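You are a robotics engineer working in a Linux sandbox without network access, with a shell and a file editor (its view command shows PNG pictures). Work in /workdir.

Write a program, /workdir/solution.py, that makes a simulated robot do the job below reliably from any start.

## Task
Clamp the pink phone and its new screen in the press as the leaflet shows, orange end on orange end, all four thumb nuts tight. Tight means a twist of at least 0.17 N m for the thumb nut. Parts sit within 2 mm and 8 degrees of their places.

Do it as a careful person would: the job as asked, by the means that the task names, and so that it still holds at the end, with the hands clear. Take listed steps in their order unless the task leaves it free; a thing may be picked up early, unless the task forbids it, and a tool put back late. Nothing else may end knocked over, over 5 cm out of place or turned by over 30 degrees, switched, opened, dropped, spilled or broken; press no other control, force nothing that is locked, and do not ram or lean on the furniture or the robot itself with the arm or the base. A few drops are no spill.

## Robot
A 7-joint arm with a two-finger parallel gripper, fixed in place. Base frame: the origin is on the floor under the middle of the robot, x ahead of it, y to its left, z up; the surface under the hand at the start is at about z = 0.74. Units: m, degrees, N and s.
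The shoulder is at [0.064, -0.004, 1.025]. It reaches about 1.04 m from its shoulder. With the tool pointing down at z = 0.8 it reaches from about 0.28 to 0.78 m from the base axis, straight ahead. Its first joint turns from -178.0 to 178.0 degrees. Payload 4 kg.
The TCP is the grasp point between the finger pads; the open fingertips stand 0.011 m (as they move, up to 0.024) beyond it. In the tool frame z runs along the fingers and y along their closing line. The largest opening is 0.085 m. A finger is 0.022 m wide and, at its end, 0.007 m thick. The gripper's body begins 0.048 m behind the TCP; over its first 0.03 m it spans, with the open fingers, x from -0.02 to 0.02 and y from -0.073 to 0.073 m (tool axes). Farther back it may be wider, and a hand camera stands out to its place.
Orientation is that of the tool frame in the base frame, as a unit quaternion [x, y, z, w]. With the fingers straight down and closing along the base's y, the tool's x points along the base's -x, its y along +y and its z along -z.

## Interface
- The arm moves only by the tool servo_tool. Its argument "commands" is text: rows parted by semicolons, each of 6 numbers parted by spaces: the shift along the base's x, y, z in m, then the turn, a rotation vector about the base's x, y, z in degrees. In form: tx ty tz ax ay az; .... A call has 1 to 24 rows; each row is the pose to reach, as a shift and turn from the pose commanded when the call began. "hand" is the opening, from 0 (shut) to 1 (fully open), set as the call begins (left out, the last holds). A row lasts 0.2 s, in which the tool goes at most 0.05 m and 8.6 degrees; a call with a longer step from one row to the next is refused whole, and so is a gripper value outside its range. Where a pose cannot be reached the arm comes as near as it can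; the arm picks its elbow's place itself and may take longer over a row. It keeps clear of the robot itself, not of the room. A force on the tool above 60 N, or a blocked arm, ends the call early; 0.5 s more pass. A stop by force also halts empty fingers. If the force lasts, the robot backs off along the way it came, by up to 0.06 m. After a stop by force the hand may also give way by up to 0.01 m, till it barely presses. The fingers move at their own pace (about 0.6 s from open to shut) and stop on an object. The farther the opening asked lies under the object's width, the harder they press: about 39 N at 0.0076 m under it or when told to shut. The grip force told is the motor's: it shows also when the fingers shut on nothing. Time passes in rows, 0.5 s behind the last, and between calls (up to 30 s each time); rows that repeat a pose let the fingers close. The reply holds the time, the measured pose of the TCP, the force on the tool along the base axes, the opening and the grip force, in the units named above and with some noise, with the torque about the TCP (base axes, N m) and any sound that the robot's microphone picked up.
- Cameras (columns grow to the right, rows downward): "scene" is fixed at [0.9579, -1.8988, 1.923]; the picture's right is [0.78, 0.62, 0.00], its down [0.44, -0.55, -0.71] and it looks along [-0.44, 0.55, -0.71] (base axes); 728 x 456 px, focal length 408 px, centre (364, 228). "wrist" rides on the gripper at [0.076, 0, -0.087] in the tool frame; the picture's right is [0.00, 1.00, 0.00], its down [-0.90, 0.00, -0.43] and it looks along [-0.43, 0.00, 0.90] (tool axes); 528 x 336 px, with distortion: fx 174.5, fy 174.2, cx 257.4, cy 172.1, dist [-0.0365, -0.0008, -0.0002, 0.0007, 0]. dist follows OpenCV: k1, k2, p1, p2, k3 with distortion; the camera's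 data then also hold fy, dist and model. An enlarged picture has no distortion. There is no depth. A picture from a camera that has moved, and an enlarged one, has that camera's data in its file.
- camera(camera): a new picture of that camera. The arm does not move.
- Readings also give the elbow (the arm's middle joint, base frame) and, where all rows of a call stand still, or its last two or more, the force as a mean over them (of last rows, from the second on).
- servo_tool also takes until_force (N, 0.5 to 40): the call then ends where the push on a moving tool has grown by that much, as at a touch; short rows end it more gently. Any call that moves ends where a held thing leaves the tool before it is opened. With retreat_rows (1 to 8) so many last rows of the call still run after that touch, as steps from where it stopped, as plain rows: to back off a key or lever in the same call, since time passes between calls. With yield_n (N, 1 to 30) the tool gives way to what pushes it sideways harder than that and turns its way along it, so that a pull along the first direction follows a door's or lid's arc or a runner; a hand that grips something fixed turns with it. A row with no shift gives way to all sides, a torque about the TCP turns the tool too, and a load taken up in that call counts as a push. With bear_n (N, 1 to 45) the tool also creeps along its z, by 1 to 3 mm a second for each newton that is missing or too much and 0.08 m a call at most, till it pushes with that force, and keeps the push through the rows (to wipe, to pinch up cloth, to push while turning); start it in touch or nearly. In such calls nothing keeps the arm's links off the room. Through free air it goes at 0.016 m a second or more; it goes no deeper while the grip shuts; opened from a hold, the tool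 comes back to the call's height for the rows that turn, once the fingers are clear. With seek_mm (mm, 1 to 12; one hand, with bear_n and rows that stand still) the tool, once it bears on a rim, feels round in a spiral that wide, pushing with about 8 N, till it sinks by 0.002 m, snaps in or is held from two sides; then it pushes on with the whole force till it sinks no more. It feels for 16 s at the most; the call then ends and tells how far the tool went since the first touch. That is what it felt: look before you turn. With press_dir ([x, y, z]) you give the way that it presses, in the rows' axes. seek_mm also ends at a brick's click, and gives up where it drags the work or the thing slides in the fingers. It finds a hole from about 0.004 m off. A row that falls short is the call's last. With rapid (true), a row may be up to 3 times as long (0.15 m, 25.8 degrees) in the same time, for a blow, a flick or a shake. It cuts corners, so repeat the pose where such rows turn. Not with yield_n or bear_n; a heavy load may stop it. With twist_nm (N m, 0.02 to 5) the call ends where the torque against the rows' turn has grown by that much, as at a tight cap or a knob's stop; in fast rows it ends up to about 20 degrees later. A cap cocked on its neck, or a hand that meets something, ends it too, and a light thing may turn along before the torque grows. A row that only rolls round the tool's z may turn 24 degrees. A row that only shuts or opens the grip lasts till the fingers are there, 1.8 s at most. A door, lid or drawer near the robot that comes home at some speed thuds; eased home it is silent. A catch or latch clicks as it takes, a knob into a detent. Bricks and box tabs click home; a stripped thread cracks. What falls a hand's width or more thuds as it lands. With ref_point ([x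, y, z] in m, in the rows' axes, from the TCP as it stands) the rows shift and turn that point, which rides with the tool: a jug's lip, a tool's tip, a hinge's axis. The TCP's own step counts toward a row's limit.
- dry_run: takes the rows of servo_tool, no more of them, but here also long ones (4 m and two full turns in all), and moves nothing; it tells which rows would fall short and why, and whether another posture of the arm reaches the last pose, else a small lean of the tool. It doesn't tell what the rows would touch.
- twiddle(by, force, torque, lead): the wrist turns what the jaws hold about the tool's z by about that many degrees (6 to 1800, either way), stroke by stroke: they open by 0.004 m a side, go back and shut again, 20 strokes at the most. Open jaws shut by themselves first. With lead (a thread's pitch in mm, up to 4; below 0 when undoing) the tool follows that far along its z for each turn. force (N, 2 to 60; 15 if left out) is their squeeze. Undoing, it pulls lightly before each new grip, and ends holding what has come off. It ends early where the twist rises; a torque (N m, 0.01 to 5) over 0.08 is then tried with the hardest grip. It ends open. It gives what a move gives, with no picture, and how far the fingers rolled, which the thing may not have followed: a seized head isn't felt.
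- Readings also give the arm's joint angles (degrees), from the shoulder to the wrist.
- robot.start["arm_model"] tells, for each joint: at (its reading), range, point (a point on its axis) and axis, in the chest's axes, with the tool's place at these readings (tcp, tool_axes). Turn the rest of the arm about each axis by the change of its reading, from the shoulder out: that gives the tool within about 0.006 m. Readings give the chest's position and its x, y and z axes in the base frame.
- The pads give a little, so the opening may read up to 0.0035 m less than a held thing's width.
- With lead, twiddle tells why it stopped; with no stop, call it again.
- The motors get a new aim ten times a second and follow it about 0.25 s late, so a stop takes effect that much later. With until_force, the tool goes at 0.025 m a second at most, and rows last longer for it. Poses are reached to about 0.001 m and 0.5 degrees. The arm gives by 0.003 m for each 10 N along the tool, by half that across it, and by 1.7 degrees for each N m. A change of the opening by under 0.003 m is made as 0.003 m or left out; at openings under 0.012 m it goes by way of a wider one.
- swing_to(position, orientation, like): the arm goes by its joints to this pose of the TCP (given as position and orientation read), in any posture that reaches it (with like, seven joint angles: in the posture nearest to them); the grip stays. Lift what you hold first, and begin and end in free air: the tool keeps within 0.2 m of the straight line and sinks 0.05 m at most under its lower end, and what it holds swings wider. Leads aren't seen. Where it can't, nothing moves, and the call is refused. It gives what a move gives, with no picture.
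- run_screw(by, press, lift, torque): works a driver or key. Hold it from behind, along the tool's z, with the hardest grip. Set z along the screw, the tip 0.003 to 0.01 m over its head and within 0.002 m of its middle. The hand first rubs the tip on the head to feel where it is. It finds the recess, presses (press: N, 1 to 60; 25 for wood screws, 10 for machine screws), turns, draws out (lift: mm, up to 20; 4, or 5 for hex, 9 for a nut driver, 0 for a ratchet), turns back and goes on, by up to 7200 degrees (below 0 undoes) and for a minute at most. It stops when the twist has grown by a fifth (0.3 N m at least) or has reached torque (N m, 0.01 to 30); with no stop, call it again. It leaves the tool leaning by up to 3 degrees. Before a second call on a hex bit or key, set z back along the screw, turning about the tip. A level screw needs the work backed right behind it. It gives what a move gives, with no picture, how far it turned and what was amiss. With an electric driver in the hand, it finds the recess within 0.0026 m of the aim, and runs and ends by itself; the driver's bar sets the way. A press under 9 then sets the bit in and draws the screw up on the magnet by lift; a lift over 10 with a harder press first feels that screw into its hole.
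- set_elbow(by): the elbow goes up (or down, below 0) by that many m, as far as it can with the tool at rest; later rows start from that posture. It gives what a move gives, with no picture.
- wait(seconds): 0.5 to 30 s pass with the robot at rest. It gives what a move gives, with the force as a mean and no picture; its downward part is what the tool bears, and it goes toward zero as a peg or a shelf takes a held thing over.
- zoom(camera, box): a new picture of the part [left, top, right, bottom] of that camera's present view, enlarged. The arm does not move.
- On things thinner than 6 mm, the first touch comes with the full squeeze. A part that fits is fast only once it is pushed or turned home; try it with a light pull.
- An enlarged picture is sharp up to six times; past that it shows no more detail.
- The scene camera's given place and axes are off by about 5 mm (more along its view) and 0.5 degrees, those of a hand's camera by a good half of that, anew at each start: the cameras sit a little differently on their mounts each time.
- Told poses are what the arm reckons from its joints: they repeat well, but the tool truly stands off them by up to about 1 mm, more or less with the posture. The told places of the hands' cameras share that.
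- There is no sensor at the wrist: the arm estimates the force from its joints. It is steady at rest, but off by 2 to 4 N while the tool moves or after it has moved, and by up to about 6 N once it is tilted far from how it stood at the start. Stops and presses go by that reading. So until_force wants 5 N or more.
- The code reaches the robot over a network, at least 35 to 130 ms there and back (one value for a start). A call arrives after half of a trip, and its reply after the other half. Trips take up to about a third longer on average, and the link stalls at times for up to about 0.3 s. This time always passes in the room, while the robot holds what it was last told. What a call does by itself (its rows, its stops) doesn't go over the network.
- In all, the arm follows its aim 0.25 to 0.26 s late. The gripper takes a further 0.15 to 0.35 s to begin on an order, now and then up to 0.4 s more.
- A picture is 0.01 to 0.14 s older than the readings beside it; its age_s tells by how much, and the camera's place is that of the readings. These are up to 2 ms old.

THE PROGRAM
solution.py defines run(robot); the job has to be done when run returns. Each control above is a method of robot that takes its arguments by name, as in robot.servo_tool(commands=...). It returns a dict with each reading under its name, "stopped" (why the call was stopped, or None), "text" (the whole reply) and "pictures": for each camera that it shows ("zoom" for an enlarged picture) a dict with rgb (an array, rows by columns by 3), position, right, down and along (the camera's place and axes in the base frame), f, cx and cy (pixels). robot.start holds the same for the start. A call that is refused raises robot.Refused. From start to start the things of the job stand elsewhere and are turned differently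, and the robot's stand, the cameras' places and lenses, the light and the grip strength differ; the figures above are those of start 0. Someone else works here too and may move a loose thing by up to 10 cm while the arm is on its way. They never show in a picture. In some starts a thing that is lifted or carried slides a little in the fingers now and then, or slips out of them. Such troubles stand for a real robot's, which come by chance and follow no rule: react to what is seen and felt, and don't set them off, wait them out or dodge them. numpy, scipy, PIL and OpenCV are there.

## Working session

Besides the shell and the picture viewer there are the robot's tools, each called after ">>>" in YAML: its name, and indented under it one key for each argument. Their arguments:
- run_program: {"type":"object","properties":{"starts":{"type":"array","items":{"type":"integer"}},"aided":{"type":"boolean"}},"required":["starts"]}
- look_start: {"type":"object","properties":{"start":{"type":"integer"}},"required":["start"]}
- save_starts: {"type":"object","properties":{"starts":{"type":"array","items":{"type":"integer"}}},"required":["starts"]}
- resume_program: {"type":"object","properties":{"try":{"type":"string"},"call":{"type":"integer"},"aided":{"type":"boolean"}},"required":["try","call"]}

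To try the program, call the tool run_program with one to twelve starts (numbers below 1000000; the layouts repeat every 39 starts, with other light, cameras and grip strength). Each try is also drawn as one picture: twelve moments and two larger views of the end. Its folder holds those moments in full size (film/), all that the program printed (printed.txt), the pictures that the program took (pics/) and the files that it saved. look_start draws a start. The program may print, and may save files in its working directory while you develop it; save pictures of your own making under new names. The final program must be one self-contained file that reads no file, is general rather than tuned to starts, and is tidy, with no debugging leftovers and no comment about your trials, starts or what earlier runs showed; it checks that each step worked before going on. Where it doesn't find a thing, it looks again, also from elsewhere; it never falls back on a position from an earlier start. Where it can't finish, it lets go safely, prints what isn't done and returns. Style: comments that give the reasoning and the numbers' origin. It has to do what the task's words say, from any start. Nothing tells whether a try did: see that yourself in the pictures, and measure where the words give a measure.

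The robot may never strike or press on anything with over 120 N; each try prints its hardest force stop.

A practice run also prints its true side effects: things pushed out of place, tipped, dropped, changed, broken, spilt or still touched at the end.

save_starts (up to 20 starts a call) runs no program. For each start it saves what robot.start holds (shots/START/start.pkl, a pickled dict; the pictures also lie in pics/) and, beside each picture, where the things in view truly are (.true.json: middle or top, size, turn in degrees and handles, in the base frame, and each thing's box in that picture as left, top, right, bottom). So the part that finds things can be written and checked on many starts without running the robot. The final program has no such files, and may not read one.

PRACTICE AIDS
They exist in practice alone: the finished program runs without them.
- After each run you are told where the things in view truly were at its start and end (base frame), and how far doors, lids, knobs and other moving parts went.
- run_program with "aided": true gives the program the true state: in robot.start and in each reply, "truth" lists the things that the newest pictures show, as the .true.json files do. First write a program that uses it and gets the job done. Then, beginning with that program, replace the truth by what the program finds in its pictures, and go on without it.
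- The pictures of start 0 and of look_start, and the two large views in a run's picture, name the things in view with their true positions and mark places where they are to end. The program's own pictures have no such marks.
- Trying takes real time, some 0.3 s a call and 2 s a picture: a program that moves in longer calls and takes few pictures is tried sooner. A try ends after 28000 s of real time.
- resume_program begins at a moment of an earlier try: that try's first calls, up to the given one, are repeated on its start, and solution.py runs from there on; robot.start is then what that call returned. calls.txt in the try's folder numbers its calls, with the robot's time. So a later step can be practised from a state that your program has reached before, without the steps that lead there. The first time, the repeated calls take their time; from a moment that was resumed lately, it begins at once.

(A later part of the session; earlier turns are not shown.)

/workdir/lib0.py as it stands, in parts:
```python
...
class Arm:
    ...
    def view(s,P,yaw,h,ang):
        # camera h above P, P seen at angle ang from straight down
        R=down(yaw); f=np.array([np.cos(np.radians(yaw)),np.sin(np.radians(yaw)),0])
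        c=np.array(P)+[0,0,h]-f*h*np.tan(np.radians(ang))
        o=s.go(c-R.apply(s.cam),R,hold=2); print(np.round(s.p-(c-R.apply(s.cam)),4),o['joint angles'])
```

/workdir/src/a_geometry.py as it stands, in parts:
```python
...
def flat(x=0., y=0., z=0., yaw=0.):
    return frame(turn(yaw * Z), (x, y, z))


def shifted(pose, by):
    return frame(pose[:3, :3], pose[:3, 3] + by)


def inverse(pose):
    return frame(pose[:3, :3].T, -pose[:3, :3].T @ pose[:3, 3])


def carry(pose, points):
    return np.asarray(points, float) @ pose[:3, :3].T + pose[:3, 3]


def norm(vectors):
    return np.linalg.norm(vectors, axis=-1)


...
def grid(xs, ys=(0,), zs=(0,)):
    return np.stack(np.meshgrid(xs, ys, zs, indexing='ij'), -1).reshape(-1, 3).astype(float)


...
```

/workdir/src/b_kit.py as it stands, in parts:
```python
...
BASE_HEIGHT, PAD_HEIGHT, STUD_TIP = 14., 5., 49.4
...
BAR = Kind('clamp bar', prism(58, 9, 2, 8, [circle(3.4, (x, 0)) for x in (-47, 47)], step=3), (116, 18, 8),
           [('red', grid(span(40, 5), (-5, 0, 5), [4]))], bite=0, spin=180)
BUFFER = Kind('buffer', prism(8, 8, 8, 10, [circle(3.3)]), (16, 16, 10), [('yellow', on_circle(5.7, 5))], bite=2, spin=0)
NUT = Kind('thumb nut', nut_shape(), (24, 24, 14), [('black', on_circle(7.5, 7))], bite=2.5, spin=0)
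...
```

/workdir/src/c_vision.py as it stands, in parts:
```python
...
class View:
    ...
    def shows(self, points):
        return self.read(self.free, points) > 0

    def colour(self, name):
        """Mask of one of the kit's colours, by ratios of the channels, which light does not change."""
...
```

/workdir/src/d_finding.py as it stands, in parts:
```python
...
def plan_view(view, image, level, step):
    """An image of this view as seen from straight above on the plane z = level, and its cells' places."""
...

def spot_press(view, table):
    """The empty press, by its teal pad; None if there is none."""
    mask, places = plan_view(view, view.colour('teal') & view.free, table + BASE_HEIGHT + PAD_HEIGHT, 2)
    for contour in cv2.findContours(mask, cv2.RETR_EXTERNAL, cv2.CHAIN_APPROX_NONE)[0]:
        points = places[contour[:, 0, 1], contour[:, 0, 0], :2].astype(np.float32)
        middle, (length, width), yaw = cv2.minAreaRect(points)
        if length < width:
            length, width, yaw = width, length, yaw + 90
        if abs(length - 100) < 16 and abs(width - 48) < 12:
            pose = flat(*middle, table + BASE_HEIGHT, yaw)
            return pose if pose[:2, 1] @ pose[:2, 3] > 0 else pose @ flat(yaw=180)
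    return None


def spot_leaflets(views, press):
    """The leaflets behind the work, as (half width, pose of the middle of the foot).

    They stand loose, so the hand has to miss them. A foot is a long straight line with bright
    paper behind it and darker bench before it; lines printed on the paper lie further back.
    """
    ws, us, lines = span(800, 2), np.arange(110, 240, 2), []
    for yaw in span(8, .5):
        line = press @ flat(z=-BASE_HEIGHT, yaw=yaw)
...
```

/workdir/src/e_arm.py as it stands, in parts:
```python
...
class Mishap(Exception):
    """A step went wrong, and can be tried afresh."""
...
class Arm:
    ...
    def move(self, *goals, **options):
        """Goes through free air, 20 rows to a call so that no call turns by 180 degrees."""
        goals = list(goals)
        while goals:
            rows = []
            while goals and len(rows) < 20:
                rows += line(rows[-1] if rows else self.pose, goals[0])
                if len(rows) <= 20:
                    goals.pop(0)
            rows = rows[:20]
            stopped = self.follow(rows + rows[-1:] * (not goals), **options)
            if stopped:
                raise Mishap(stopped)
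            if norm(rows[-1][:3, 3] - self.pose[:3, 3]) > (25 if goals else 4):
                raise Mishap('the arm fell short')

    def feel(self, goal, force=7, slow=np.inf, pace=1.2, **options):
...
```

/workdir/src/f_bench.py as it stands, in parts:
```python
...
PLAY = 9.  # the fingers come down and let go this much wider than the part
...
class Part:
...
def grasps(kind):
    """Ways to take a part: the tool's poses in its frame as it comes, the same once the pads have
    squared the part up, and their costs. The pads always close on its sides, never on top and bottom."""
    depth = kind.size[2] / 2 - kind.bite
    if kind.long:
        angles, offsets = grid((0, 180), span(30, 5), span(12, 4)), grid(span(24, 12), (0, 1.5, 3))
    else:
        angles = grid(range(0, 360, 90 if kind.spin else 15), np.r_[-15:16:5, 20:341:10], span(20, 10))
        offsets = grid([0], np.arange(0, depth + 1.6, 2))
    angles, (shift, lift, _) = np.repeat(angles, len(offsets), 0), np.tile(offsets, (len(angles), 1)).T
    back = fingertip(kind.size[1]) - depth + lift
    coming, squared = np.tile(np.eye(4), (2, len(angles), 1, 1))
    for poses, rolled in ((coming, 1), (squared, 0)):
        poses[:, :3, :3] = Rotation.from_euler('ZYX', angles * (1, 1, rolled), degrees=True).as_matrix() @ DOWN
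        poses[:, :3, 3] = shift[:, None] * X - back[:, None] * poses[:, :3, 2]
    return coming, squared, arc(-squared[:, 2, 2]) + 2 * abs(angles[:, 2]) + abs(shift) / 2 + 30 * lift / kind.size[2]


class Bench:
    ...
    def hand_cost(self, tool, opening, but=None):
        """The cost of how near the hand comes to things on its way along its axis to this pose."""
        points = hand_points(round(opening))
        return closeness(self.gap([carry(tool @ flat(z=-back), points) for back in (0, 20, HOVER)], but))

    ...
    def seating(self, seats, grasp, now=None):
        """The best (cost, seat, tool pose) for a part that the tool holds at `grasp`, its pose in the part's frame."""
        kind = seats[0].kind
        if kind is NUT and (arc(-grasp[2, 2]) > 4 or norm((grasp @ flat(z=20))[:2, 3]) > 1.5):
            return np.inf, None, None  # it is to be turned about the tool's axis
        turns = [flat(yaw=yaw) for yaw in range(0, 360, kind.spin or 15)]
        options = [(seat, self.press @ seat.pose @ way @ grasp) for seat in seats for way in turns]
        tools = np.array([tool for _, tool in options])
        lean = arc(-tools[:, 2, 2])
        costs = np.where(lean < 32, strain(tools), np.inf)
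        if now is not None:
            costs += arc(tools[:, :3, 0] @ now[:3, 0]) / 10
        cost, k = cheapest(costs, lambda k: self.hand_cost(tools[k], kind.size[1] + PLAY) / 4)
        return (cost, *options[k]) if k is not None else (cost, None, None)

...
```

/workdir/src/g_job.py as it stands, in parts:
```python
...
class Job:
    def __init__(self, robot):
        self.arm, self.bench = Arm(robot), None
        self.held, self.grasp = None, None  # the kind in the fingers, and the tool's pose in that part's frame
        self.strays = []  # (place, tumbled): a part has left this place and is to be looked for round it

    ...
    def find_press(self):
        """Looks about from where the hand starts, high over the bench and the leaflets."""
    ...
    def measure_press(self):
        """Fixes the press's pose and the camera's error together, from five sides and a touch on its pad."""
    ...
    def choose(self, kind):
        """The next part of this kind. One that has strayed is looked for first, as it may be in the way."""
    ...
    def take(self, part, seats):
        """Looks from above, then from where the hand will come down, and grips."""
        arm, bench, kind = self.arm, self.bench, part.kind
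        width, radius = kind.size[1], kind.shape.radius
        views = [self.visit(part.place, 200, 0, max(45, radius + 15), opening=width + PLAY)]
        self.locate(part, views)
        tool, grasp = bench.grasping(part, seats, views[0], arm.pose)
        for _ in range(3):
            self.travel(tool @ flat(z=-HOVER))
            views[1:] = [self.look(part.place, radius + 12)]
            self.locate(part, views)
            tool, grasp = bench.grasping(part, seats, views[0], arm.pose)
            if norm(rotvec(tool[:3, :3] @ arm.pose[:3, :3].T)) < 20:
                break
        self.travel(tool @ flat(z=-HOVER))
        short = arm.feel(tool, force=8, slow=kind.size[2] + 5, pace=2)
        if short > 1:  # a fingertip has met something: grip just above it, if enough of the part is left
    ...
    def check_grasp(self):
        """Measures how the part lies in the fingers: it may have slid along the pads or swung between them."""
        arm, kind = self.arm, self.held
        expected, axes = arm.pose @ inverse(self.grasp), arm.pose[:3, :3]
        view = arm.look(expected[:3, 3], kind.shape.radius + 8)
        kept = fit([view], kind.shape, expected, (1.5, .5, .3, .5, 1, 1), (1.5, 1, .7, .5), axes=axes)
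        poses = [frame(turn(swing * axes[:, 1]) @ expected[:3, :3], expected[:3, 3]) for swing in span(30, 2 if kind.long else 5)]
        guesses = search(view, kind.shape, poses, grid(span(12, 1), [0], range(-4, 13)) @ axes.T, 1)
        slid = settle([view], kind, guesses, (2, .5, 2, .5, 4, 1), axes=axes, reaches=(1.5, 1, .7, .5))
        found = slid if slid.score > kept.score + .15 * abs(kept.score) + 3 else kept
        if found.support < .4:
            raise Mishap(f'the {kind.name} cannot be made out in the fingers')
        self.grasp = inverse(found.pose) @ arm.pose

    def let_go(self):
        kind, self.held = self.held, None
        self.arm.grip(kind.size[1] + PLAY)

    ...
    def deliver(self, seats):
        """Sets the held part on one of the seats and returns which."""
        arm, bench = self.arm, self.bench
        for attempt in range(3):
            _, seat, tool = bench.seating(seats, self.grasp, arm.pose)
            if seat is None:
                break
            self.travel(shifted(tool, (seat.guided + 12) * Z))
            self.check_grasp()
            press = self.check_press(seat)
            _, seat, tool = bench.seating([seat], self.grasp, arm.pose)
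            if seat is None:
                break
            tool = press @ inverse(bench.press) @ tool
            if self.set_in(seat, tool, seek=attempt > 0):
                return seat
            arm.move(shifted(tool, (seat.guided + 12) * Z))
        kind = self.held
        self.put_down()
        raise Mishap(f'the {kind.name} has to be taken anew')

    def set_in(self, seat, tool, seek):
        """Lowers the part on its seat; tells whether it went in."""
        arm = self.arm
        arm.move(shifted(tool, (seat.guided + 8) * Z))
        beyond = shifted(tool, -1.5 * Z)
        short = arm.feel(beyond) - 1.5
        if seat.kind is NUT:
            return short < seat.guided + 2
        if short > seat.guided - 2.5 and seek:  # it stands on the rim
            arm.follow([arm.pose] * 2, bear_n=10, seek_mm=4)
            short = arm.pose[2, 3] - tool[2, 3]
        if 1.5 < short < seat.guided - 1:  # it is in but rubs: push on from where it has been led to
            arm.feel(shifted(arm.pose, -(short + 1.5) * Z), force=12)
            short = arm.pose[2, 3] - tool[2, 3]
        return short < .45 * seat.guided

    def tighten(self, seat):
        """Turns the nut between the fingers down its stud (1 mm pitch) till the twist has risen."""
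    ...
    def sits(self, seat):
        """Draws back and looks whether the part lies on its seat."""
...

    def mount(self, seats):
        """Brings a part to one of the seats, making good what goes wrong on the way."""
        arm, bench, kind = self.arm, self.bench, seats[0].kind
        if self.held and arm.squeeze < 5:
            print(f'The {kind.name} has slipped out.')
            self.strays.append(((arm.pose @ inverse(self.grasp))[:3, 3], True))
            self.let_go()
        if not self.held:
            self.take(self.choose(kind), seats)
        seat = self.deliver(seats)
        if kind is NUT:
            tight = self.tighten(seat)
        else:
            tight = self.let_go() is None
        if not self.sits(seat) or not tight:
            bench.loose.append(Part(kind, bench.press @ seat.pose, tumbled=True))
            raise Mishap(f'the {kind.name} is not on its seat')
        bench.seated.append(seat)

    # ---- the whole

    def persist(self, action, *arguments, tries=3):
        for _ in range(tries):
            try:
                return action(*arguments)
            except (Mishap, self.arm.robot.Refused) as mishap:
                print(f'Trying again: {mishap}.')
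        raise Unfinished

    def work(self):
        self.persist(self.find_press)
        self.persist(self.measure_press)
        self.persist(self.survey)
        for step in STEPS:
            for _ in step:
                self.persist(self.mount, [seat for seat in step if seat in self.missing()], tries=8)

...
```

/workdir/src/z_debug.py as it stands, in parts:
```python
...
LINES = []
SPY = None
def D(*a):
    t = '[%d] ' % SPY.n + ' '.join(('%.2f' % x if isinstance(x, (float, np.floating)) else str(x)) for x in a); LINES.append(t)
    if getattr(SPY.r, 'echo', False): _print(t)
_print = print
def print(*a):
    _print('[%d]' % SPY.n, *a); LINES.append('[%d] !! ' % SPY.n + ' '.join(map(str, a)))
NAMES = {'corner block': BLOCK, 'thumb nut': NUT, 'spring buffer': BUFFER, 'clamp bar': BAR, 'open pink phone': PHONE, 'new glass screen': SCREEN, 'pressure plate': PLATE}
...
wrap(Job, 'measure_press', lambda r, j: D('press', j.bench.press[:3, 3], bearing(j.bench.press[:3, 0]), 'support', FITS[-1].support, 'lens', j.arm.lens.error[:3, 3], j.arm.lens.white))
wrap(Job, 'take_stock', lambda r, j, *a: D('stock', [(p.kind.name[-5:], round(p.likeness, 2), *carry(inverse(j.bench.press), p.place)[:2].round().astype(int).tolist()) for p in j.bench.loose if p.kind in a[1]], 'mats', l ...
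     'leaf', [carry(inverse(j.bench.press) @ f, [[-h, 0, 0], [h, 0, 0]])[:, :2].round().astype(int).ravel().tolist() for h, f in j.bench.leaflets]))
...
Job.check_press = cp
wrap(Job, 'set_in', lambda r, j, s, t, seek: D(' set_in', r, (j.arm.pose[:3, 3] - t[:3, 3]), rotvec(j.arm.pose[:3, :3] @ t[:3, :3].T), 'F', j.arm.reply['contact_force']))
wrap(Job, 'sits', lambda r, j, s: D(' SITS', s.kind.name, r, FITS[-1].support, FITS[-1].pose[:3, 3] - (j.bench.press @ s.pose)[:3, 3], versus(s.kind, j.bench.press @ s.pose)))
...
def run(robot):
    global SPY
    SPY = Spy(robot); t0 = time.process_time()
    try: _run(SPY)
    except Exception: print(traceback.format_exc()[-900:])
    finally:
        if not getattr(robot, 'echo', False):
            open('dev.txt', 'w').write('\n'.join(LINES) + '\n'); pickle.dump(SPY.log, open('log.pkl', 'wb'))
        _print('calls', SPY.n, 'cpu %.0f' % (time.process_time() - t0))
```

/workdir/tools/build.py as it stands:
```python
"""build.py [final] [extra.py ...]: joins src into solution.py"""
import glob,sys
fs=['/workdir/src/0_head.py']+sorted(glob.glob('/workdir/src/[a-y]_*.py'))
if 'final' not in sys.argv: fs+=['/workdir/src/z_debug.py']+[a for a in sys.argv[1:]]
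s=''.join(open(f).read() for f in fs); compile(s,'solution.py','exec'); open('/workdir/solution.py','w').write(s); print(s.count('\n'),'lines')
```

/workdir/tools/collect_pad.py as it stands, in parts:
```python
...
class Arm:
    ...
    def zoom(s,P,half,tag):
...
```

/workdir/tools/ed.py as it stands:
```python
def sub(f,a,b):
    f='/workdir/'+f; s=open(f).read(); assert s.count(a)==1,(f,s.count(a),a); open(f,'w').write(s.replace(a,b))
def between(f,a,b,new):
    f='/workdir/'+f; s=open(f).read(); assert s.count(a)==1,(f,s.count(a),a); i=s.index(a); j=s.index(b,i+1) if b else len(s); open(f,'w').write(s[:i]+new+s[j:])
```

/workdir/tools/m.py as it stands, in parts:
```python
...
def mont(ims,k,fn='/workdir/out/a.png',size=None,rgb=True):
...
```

>>> run_program:
  starts: [0,1]
  aided: true

```text
start 0: the program ran to its end; ended at 664 s after 472 calls; force stops 0; side effects: none; picture: runs/012_start0/film.png
truly, at the start (base frame, m): corner block middle [0.369, 0.246, 0.749], turned -1.0 degrees; corner block middle [0.471, 0.237, 0.754], turned 59.0 degrees; corner block middle [0.313, 0.425, 0.749], turned 78.0 degrees; open pink phone middle [0.183, 0.532, 0.755], turned -42.0 degrees; new glass screen middle [0.247, 0.603, 0.753], turned -42.0 degrees; pressure plate middle [0.311, 0.673, 0.757], turned -42.0 degrees; clamp bar middle [0.638, 0.326, 0.756], turned -45.0 degrees; clamp bar middle [0.677, 0.364, 0.756], turned -45.0 degrees; spring buffer middle [0.459, 0.607, 0.745], turned -111.0 degrees; spring buffer middle [0.492, 0.545, 0.745], turned -46.0 degrees; spring buffer middle [0.493, 0.136, 0.745], turned 149.0 degrees; spring buffer middle [0.529, 0.516, 0.745], turned -103.0 degrees; thumb nut middle [0.369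, 0.367, 0.747], turned 30.0 degrees; thumb nut middle [0.517, 0.288, 0.752], turned -63.0 degrees; thumb nut middle [0.413, 0.345, 0.747], turned -140.0 degrees; thumb nut middle [0.743, 0.395, 0.747], turned 108.0 degrees
truly, at the end (base frame, m): corner block middle [0.412, 0.532, 0.764], turned 47.0 degrees; corner block middle [0.366, 0.486, 0.764], turned 134.0 degrees; corner block middle [0.504, 0.44, 0.764], turned -44.0 degrees; open pink phone middle [0.435, 0.463, 0.762], turned -45.0 degrees; pressure plate middle [0.435, 0.463, 0.774], turned -45.0 degrees; clamp bar middle [0.461, 0.438, 0.783], turned -135.0 degrees; clamp bar middle [0.409, 0.488, 0.783], turned 46.0 degrees; spring buffer middle [0.459, 0.607, 0.745], turned -111.0 degrees; spring buffer middle [0.492, 0.545, 0.745], turned -46.0 degrees; spring buffer middle [0.529, 0.516, 0.745], turned -103.0 degrees; thumb nut middle [0.517, 0.288, 0.752], turned -63.0 degrees; thumb nut middle [0.413, 0.345, 0.747], turned -140.0 degrees; thumb nut middle [0.743, 0.395, 0.747], turned 108.0 degrees; clamp parts board middle [0.592, 0.28, 0.746], turned -45.0 degrees; press leaflet middle [0.614, 0.643, 0.873], turned -45.0 degrees; upper shell middle [0.807, 0.187, 0.755], turned -45.0 degrees
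, ('b nut', np.float64(0.89), 266, 169), ('b nut', np.float64(0.88), 20, -114), ('b nut', np.float64(0.87), 70, -99), ('uffer', np.float64(0.88), -84, 119), ('uffer', np.float64(0.85), 28, 103), ('uffer', np.float64(0.84), -18, 99), ('uffer', np.float64(0.82), 271, -190)] mats 762 leaf [[-211, 158, 211, 158], [476, 157, 596, 161]]
[385] stock [('b nut', np.float64(0.9), 181, -66), ('b nut', np.float64(0.89), 68, -98), ('b nut', np.float64(0.88), 21, -114), ('b nut', np.float64(0.85), 267, 170), ('uffer', np.float64(0.9), 29, 103), ('uffer', np.float64(0.9), -83, 118), ('uffer', np.float64(0.89), -17, 98), ('uffer', np.float64(0.83), 271, -190)] mats 916 leaf [[-211, 158, 211, 158], [476, 157, 596, 161]]
[385] Trying again: no clamp bar is in sight.
[406] stock [('b nut', np.float64(0.89), 182, -65), ('b nut', np.float64(0.87), 266, 169), ('b nut', np.float64(0.87), 20, -114), ('b nut', np.float64(0.85), 70, -99), ('uffer', np.float64(0.89), -84, 119), ('uffer', np.float64(0.85), 28, 104), ('uffer', np.float64(0.84), -18, 99), ('uffer', np.float64(0.81), 272, -190)] mats 758 leaf [[-211, 158, 211, 158], [476, 157, 596, 161]]
[428] stock [('b nut', np.float64(0.89), 69, -99), ('b nut', np.float64(0.89), 181, -66), ('b nut', np.float64(0.88), 21, -115), ('b nut', np.float64(0.84), 266, 170), ('uffer', np.float64(0.9), -83, 118), ('uffer', np.float64(0.88), 29, 103), ('uffer', np.float64(0.88), -17, 98), ('uffer', np.float64(0.84), 273, -191)] mats 919 leaf [[-211, 158, 211, 158], [476, 157, 596, 161]]
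[428] Trying again: no clamp bar is in sight.
[449] stock [('b nut', np.float64(0.9), 181, -66), ('b nut', np.float64(0.88), 21, -114), ('b nut', np.float64(0.88), 266, 170), ('b nut', np.float64(0.86), 70, -99), ('uffer', np.float64(0.85), -83, 119), ('uffer', np.float64(0.85), 28, 104), ('uffer', np.float64(0.82), -17, 99), ('uffer', np.float64(0.81), 272, -191)] mats 753 leaf [[-211, 158, 211, 158], [476, 157, 596, 161]]
[471] stock [('b nut', np.float64(0.89), 181, -66), ('b nut', np.float64(0.88), 21, -114), ('b nut', np.float64(0.88), 69, -99), ('b nut', np.float64(0.84), 267, 169), ('uffer', np.float64(0.92), 29, 103), ('uffer', np.float64(0.91), -17, 98), ('uffer', np.float64(0.89), -82, 118), ('uffer', np.float64(0.86), 272, -190)] mats 915 leaf [[-211, 158, 211, 158], [476, 157, 596, 161]]
[471] Trying again: no clamp bar is in sight.
[471] Not done: clamp bar, buffer, buffer, buffer, buffer, thumb nut, thumb nut, thumb nut, thumb nut
calls 472 cpu 78

start 1: the program ran to its end; ended at 18 s after 10 calls; force stops 0; side effects: none; picture: runs/012_start1/film.png
truly, at the start (base frame, m): corner block middle [0.716, 0.216, 0.754], turned 93.0 degrees; corner block middle [0.641, 0.13, 0.752], turned -138.0 degrees; corner block middle [0.55, 0.06, 0.749], turned -108.0 degrees; corner block middle [0.524, 0.137, 0.754], turned 140.0 degrees; open pink phone middle [0.23, 0.492, 0.755], turned -48.0 degrees; new glass screen middle [0.301, 0.555, 0.753], turned -48.0 degrees; pressure plate middle [0.372, 0.618, 0.757], turned -48.0 degrees; clamp bar middle [0.656, 0.306, 0.756], turned -45.0 degrees; clamp bar middle [0.695, 0.345, 0.756], turned -45.0 degrees; spring buffer middle [0.346, 0.363, 0.745], turned 65.0 degrees; spring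 buffer middle [0.54, 0.534, 0.745], turned -167.0 degrees; spring buffer middle [0.591, 0.156, 0.75], turned 123.0 degrees; spring buffer middle [0.437, 0.288, 0.745], turned 169.0 degrees; thumb nut middle [0.41, 0.343, 0.747], turned 35.0 degrees; thumb nut middle [0.492, 0.204, 0.752], turned 55.0 degrees; thumb nut middle [0.622, 0.227, 0.752], turned -32.0 degrees
truly, at the end (base frame, m): corner block middle [0.716, 0.216, 0.754], turned 93.0 degrees; corner block middle [0.641, 0.13, 0.752], turned -138.0 degrees; corner block middle [0.55, 0.06, 0.749], turned -108.0 degrees; corner block middle [0.524, 0.137, 0.754], turned 140.0 degrees; open pink phone middle [0.23, 0.492, 0.755], turned -48.0 degrees; new glass screen middle [0.301, 0.555, 0.753], turned -48.0 degrees; pressure plate middle [0.372, 0.618, 0.757], turned -48.0 degrees; clamp bar middle [0.656, 0.306, 0.756], turned -45.0 degrees; clamp bar middle [0.695, 0.345, 0.756], turned -45.0 degrees; spring buffer middle [0.591, 0.156, 0.75], turned 123.0 degrees; thumb nut middle [0.492, 0.204, 0.752], turned 55.0 degrees; thumb nut middle [0.746, 0.419, 0.747], turned 105.0 degrees; rumble motor middle [0.755, -0.027, 0.749], turned -45.0 degrees; rumble motor middle [0.721, 0.007, 0.749], turned -45.0 degrees; control board middle [0.773, 0.083, 0.755], turned -45.0 degrees; small battery middle [0.672, 0.057, 0.756], turned -45.0 degrees
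[5] Trying again: the press is not where it seemed.
[7] Trying again: the press is not where it seemed.
[9] Trying again: the press is not where it seemed.
[9] Not done: corner block, corner block, corner block, corner block, phone, screen, pressure plate, clamp bar, clamp bar, buffer, buffer, buffer, buffer, thumb nut, thumb nut, thumb nut, thumb nut
calls 10 cpu 0
```

```bash
cd /workdir && python3 - <<'E'
import sys; sys.path.insert(0,'tools')
from ed import *
sub('src/z_debug.py',"""    _print('[%d]' % SPY.n, *a); LINES.append('[%d] !! ' % SPY.n + ' '.join(map(str, a)))""","""    D('!!', *a)""")
sub('src/z_debug.py',"round(p.likeness, 2), *carry(inverse(j.bench.press), p.place)[:2].round().astype(int).tolist()) for p in j.bench.loose if p.kind in a[1]]","int(100 * p.likeness), *carry(inverse(j.bench.press), p.place)[:2].round().astype(int).tolist()) for p in j.bench.loose if p.kind in a[1]].__repr__().replace(' ', '').replace(chr(39), '')")
sub('src/z_debug.py',"        _print('calls', SPY.n, 'cpu %.0f' % (time.process_time() - t0))","        _print('cpu %.0f' % (time.process_time() - t0), 'mishaps', sum('!!' in l for l in LINES), [l[:60] for l in LINES if 'Not done' in l or 'Traceback' in l])")
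E
head -c 7000 runs/012_start0/dev.txt | cut -c1-210; grep -n 'Trying' runs/012_start0/dev.txt | head -8
```

```text
head: cannot open 'runs/012_start0/dev.txt' for reading: No such file or directory
grep: runs/012_start0/dev.txt: No such file or directory
```

```bash
cd /workdir && ls runs/012_start0 runs/012_start1; grep -n Trying runs/012_start0/printed.txt | head; find /workdir -name dev.txt
```

```text
runs/012_start0:
calls.txt
film
film.png
pics
printed.txt
solution.py

runs/012_start1:
calls.txt
film
film.png
pics
printed.txt
solution.py
18:[81] Trying again: the corner block is not where it was.
65:[192] Trying again: the clamp bar has to be taken anew.
75:[214] Trying again: the arm fell short.
78:[256] Trying again: no clamp bar is in sight.
81:[299] Trying again: no clamp bar is in sight.
84:[342] Trying again: no clamp bar is in sight.
87:[385] Trying again: no clamp bar is in sight.
90:[428] Trying again: no clamp bar is in sight.
93:[471] Trying again: no clamp bar is in sight.
```

```bash
cd /workdir && sed -i "s/if getattr(SPY.r, 'echo', False): _print(t)/if type(SPY.r).__name__ == 'Fake': _print(t)/; s/if not getattr(robot, 'echo', False):/if type(robot).__name__ != 'Fake':/" src/z_debug.py && sed -n 1,76p runs/012_start0/printed.txt | grep -v '^\[[0-9]*\] Trying' | cut -c1-200; cat runs/012_start1/printed.txt | head -5 | cut -c1-200; python3 - <<'E'
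import sys,glob; sys.path.insert(0,'tools')
from m import *
mont([cv2.imread(f) for f in sorted(glob.glob('runs/012_start1/pics/*zoom.png'))[:2]],2,rgb=False)
E
```

```text
[21] press [434.83 463.39 754.04] -44.95 support 0.74 lens [0.42 1.02 1.09] [0.99 1.   1.02]
[42] stock [('creen', np.float64(0.98), -232, -33), ('block', np.float64(0.87), 108, -200), ('block', np.float64(0.83), -59, -113), ('block', np.float64(0.83), 185, -135), ('block', np.float64(0.8), 2
[45]  locate corner block 1 0.87 raw z 2.41 tilt 3.39 err [-0.1  0.3  0.5] tilt 0/0
[47]  locate corner block 2 0.80 raw z -0.05 tilt 1.09 err [-0.   0.4  0.5] tilt 0/0
[50]  took corner block lean 0 pitch 0 [-0.6   0.   18.36] 22.90 19.20 [ 45  38   9 116 -12  28  62]
[52]  hand kept [ 0.16  0.43 -0.17] [0.1 0.2 0.3] 0.89 44 | slid [ 0.3   0.42 -0.37] [0.1 0.2 0.2] 0.89 45 err [ 0.4 -0.   0.1] tilt 0/0
[53]  press [ 0.07  0.24 -0.03] 0.03 0.82
[55]  set_in True [-0.05  0.16 -0.  ] [-0.08 -0.12  0.08] F [0.8, -1.1, 3.7]
[58]  SITS corner block True 0.94 [-0.07  0.05  0.96] err [ 0.4  0.8 -0.5] tilt 0/0
[61]  locate corner block 1 0.88 raw z 2.19 tilt 3.62 err [-0.4  0.5  0.5] tilt 0/0
[63]  locate corner block 2 0.83 raw z 0.73 tilt 1.32 err [-0.2  0.5  0.5] tilt 0/0
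[66]  took corner block lean 0 pitch 0 [-0.02  0.   19.46] 22.90 19.50 [ 55  45  -7  96   8  39 102]
[70]  hand kept [-0.13 -0.67 -0.41] [0.1 0.5 0.7] 0.85 37 | slid [ 0.29 -0.66 -1.09] [0.2 0.4 0.5] 0.87 42 err [ 0.2 -0.4 -0.3] tilt 1/0
[71]  press [ 0.01  0.23 -0.04] -0.02 0.77
[73]  set_in True [0.33 0.26 0.65] [-0.1  -0.06  0.13] F [-0.6, -2.0, 4.7]
[76]  SITS corner block True 0.94 [ 0.6  -0.01  1.14] err [ 0.2 -0.  -0.5] tilt 0/0
[79]  locate corner block 1 0.83 raw z 2.22 tilt 3.99 err [ 0.3 -0.3  0.5] tilt 0/0
[84] stock [('block', np.float64(0.8), 282, -98), ('block', np.float64(0.79), 234, -48)] mats 423 leaf [[-211, 158, 211, 158], [476, 157, 596, 161]]
[87]  locate corner block 1 0.82 raw z 1.81 tilt 4.56 err [-0.4 -0.2  0.5] tilt 0/0
[89]  locate corner block 2 0.82 raw z 0.38 tilt 0.83 err [-0.4 -0.1  0.5] tilt 0/0
[92]  took corner block lean 0 pitch 0 [ 0.69  0.   18.46] 22.90 18.40 [ 31  49  17  86 -17  47 -50]
[94]  hand kept [-0.46 -0.21 -0.4 ] [-0.2  0.1 -0.3] 0.75 28 | slid [-0.08 -0.22 -1.  ] [-0.2 -0.1 -0.1] 0.77 34 err [-0.1 -0.6 -0.8] tilt 0/1
[95]  press [-0.08  0.05  0.01] 0.07 0.70
[97]  set_in True [ 0.21 -0.22  0.49] [ 0.01 -0.31 -0.25] F [0.2, -1.3, 3.7]
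[100]  SITS corner block True 0.95 [ 0.43 -0.01  0.84] err [ 0.3  0.1 -0.5] tilt 0/0
[103]  locate corner block 1 0.83 raw z 2.20 tilt 3.67 err [-0.2  0.7  0.5] tilt 0/0
[105]  locate corner block 2 0.76 raw z 0.22 tilt 0.54 err [-0.2  0.8  0.5] tilt 0/0
[108]  took corner block lean 0 pitch 0 [ 0.94  0.   18.36] 22.90 18.40 [24 52 -7 79  6 50 27]
[110]  hand kept [-0.51  0.39 -0.13] [-0.1 -0.5 -0.1] 0.83 40 | slid [-0.38  0.38 -0.34] [-0.  -0.6 -0. ] 0.83 40 err [ 0.3  0.6 -0.8] tilt 1/1
[111]  press [-0.05  0.3  -0.08] 0.07 0.81
[113]  set_in True [-0.08 -0.24  0.42] [-0.05 -0.05  0.29] F [-0.6, -1.9, 4.2]
[116]  SITS corner block True 0.81 [0.07 0.12 0.46] err [ 0.4  0.7 -0.5] tilt 0/0
[119]  locate phone 1 0.94 raw z 0.86 tilt 0.18 err [0.4 0.7 0.5] tilt 0/0
[121]  locate phone 2 0.93 raw z 0.63 tilt 0.11 err [0.5 0.7 0.5] tilt 0/0
[124]  took phone lean 0 pitch 0 [ 0.7   0.   14.56] 58.00 19.00 [ 64  52 -23  84  24  49  43]
[126]  hand kept [-0.08  0.27 -0.05] [-0.1 -0.6  0.1] 0.90 192 | slid [-0.08  0.27 -0.05] [-0.1 -0.6  0.1] 0.90 192 err [ 0.6  0.4 -0.7] tilt 1/0
[127]  press [-0.01  0.09 -0.01] 0.12 0.77
[129]  set_in True [ 0.43 -0.03  0.26] [-0.09 -0.35 -0.02] F [0.6, -1.1, 4.3]
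[132]  SITS phone True 0.88 [0.72 0.11 0.22] err [-1.2  0.4 -0.5] tilt 0/0
[135]  locate screen 1 0.97 raw z -1.02 tilt 0.73 err [0.4 0.2 0.3] tilt 0/0
[137]  locate screen 2 0.88 raw z -0.48 tilt 0.13 err [0.4 0.3 0.3] tilt 0/0
[140]  took screen lean 0 pitch 0 [-0.69  0.   15.66] 58.00 18.70 [ 63  62 -24  61  24  62  52]
[142]  hand kept [0.11 0.34 0.23] [-0.   0.5  0.5] 0.65 41 | slid [2.69 0.29 1.56] [-0.  -0.6  0. ] 0.80 73 err [2.7 0.4 1.3] tilt 1/0
[143]  press [-0.    0.47  0.06] 0.14 0.79
[145]  set_in True [-0.31  1.32  0.99] [-0.22 -0.27 -0.15] F [-1.7, -0.7, 4.6]
[148]  SITS screen True 0.88 [ 0.7   0.43 -0.97] err [-0.2  0.4  0.3] tilt 0/0
[151]  locate pressure plate 1 0.95 raw z 0.84 tilt 0.92 err [-0.2  0.8  0. ] tilt 0/0
[153]  locate pressure plate 2 0.92 raw z 0.56 tilt 0.84 err [-0.1  0.8  0. ] tilt 0/0
[156]  took pressure plate lean 4 pitch 0 [ 0.58  0.   14.83] 58.30 19.10 [ 65  72 -22  35  24  72  60]
[158]  hand kept [-0.04  0.09  0.23] [ 0.  -0.3 -0.3] 0.78 70 | slid [-0.13  0.09  0.88] [ 0.1 -0.6 -0.1] 0.85 85 err [-0.3  0.1  0. ] tilt 1/4
[159]  press [0.02 0.12 0.17] 0.13 0.78
[161]  set_in True [0.61 0.45 0.99] [ 0.25 -0.41 -0.23] F [0.3, -1.6, 4.2]
[164]  SITS pressure plate True 0.95 [0.6  1.03 0.33] err [-0.2 -0.6 -0.4] tilt 0/0
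[167]  locate clamp bar 1 0.93 raw z 0.08 tilt 1.13 err [0.  0.2 0. ] tilt 0/0
[169]  locate clamp bar 2 0.87 raw z 0.37 tilt 0.27 err [0.2 0.1 0. ] tilt 0/0
[172]  took clamp bar lean 0 pitch 0 [ 0.52  0.   22.06] 18.00 19.10 [ 21  66 -24  50  23  68  95]
[174]  hand kept [-0.27 -0.45 -0.04] [-0.  -0.6  0.1] 0.77 97 | slid [-1.18 -0.48  1.21] [-0.  -1.2  0.1] 0.75 90 err [ 0.2 -0.  -0.1] tilt 0/0
[175]  press [0.06 0.06 0.13] 0.02 0.71
[177]  set_in True [0.   0.09 0.41] [-0.17  0.01  0.34] F [0.6, -1.2, 3.8]
[180]  SITS clamp bar True 0.91 [-0.46 -0.48 -0.79] err [-0.7 -0.  -0.3] tilt 0/0
[183]  locate clamp bar 1 0.93 raw z 0.03 tilt 1.52 err [-0.   0.7  0. ] tilt 0/0
[185]  locate clamp bar 2 0.85 raw z 0.27 tilt 3.35 err [0.  0.8 0. ] tilt 0/0
[188]  took clamp bar lean 4 pitch 0 [-0.27  0.   20.14] 18.40 18.60 [ 33  69  12  38 -13  70 -70]
[195]  locate clamp bar 1 0.93 raw z -0.03 tilt 2.88 err [0.6 0.4 0. ] tilt 0/0
[197]  locate clamp bar 2 0.90 raw z 0.12 tilt 2.36 err [0.5 0.4 0. ] tilt 0/0
[200]  took clamp bar lean 0 pitch 0 [-0.93  0.   21.66] 18.00 18.10 [ 34  63  12  51 -11  66 -69]
[202]  hand kept [ 0.5  -0.49  0.18] [ 0.   0.2 -0.3] 0.75 87 | slid [ 0.62 -0.52  1.62] [-0.  -1.4 -0.3] 0.77 96 err [-0.8  0.1  0.4] tilt 0/1
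[203]  press [-0.02  0.3   0.02] 0.01 0.82
[205]  set_in False [ 0.26  0.15 24.1 ] [ 0.06 -0.26 -0.17] F [-0.2, -1.5, 0.5]
[208]  hand kept [-0.18  0.12  0.15] [ 0.  -0.3  0.1] 0.79 100 | slid [-0.34  0.11  0.91] [ 0.  -1.   0.1] 0.82 110 err [-0.6 -0.6  0.6] tilt 0/0
[209]  press [-0.    0.2  -0.07] 0.01 0.83
[212]  set_in True [-1.53 -1.7  -2.06] [ 0.76 -0.41  1.21] F [3.1, 1.5, 6.8]
[235] stock [('b nut', np.float64(0.89), 20, -114), ('b nut', np.float64(0.88), 181, -65), ('b nut', np.float64(0.88), 266, 170), ('b nut', np.float64(0.88), 69, -99), ('uffer', np.float64(0.85), 28, 
[5] Trying again: the press is not where it seemed.
[7] Trying again: the press is not where it seemed.
[9] Trying again: the press is not where it seemed.
[9] Not done: corner block, corner block, corner block, corner block, phone, screen, pressure plate, clamp bar, clamp bar, buffer, buffer, buffer, buffer, thumb nut, thumb nut, thumb nut, thumb nut
calls 10 cpu 0
```

View /workdir/out/a.png

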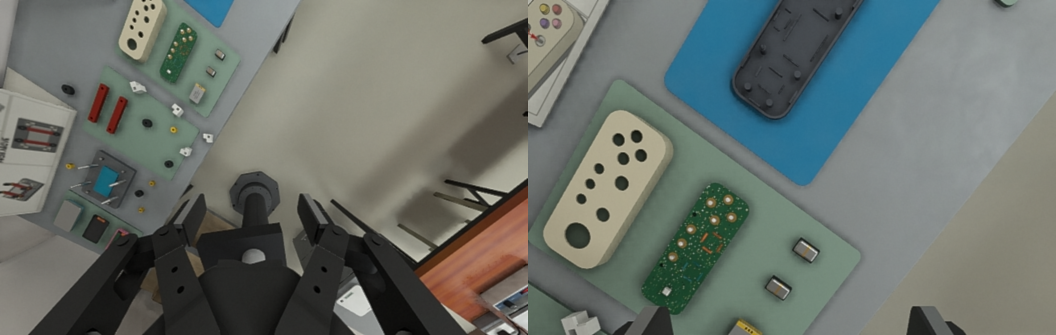

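```bash
cd /workdir && python3 - <<'E'
import sys; sys.path.insert(0,'tools')
from ed import *
between('src/d_finding.py','def spot_press(','def spot_leaflets(','''def spot_press(view, table):
    """The empty press, by its teal pad: a whole rectangle of the right size. None if there is none."""
    mask, places = plan_view(view, view.colour('teal') & view.free, table + BASE_HEIGHT + PAD_HEIGHT, 2)
    for contour in cv2.findContours(mask, cv2.RETR_EXTERNAL, cv2.CHAIN_APPROX_NONE)[0]:
        points = places[contour[:, 0, 1], contour[:, 0, 0], :2].astype(np.float32)
        middle, (length, width), yaw = cv2.minAreaRect(points)
        if length < width:
            length, width, yaw = width, length, yaw + 90
        pose = flat(*middle, table + BASE_HEIGHT, yaw)
        if (abs(length - 100) < 16 and abs(width - 48) < 12 and cv2.contourArea(points) > .7 * length * width
                and view.shows(carry(pose, grid((-62, 62), (-36, 36)))).all()):
            return pose if pose[:2, 1] @ pose[:2, 3] > 0 else pose @ flat(yaw=180)
    return None


''')
sub('src/e_arm.py','''        goals = list(goals)
        while goals:''','''        goals, misses = list(goals), 0
        while goals:''')
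sub('src/e_arm.py','''            if norm(rows[-1][:3, 3] - self.pose[:3, 3]) > (25 if goals else 4):
                raise Mishap('the arm fell short')
''','''            # An arm that began under load ends off by as much as it gave; a second go makes that good.
            if norm(rows[-1][:3, 3] - self.pose[:3, 3]) > (25 if goals else 2):
                goals, misses = goals or rows[-1:], misses + 1
                if misses > 2:
                    raise Mishap('the arm fell short')
''')
sub('src/b_kit.py',"[4]))], bite=0, spin=180)","[4]))], bite=1.5, spin=180)")
sub('src/f_bench.py',"lambda k: self.hand_cost(tools[k], kind.size[1] + PLAY) / 4)","lambda k: self.hand_cost(shifted(tools[k], 2.5 * Z), kind.size[1] + PLAY) / 4)")
sub('src/f_bench.py',"+ 2 * abs(angles[:, 2])","+ 3 * abs(angles[:, 2])")
sub('src/g_job.py',"found = slid if slid.score > kept.score + .15 * abs(kept.score) + 3 else kept","found = slid if slid.support > kept.support + .2 else kept")
sub('src/g_job.py',"if self.set_in(seat, tool, seek=attempt > 0):","if self.set_in(seat, tool):")
sub('src/g_job.py',"for attempt in range(3):\n            _, seat","for _ in range(3):\n            _, seat")
sub('src/g_job.py',"def set_in(self, seat, tool, seek):","def set_in(self, seat, tool):")
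sub('src/g_job.py',"if short > seat.guided - 2.5 and seek:","if short > seat.guided - 2.5:")
sub('src/z_debug.py',"lambda r, j, s, t, seek:","lambda r, j, s, t:")
between('src/g_job.py','    def mount(self, seats):','    # ---- the whole','''    def mount(self, seats):
        """Brings a part to one of the seats. After a mishap it goes on from how things then stand."""
        arm, bench, kind = self.arm, self.bench, seats[0].kind
        if self.held and arm.squeeze < 5:
            print(f'The {kind.name} has slipped out.')
            self.strays.append(((arm.pose @ inverse(self.grasp))[:3, 3], True))
            self.let_go()
        if not self.unchecked:
            if not self.held:
                self.take(self.choose(kind), seats)
            self.unchecked = self.deliver(seats)
            if kind is not NUT:
                self.let_go()
        seat = self.unchecked
        done = (kind is not NUT or self.tighten(seat)) and self.sits(seat)
        self.unchecked = None
        if not done:
            bench.loose.append(Part(kind, bench.press @ seat.pose, tumbled=True))
            raise Mishap(f'the {kind.name} is not on its seat')
        bench.seated.append(seat)

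''')
sub('src/g_job.py',"        self.strays = []","        self.unchecked = None  # the seat that has just had its part\n        self.strays = []")
sub('src/g_job.py','''        self.persist(self.find_press)
        self.persist(self.measure_press)
''','''        self.persist(lambda: (self.find_press(), self.measure_press()))
''')
E
python3 tools/build.py
```

```text
1532 lines
```

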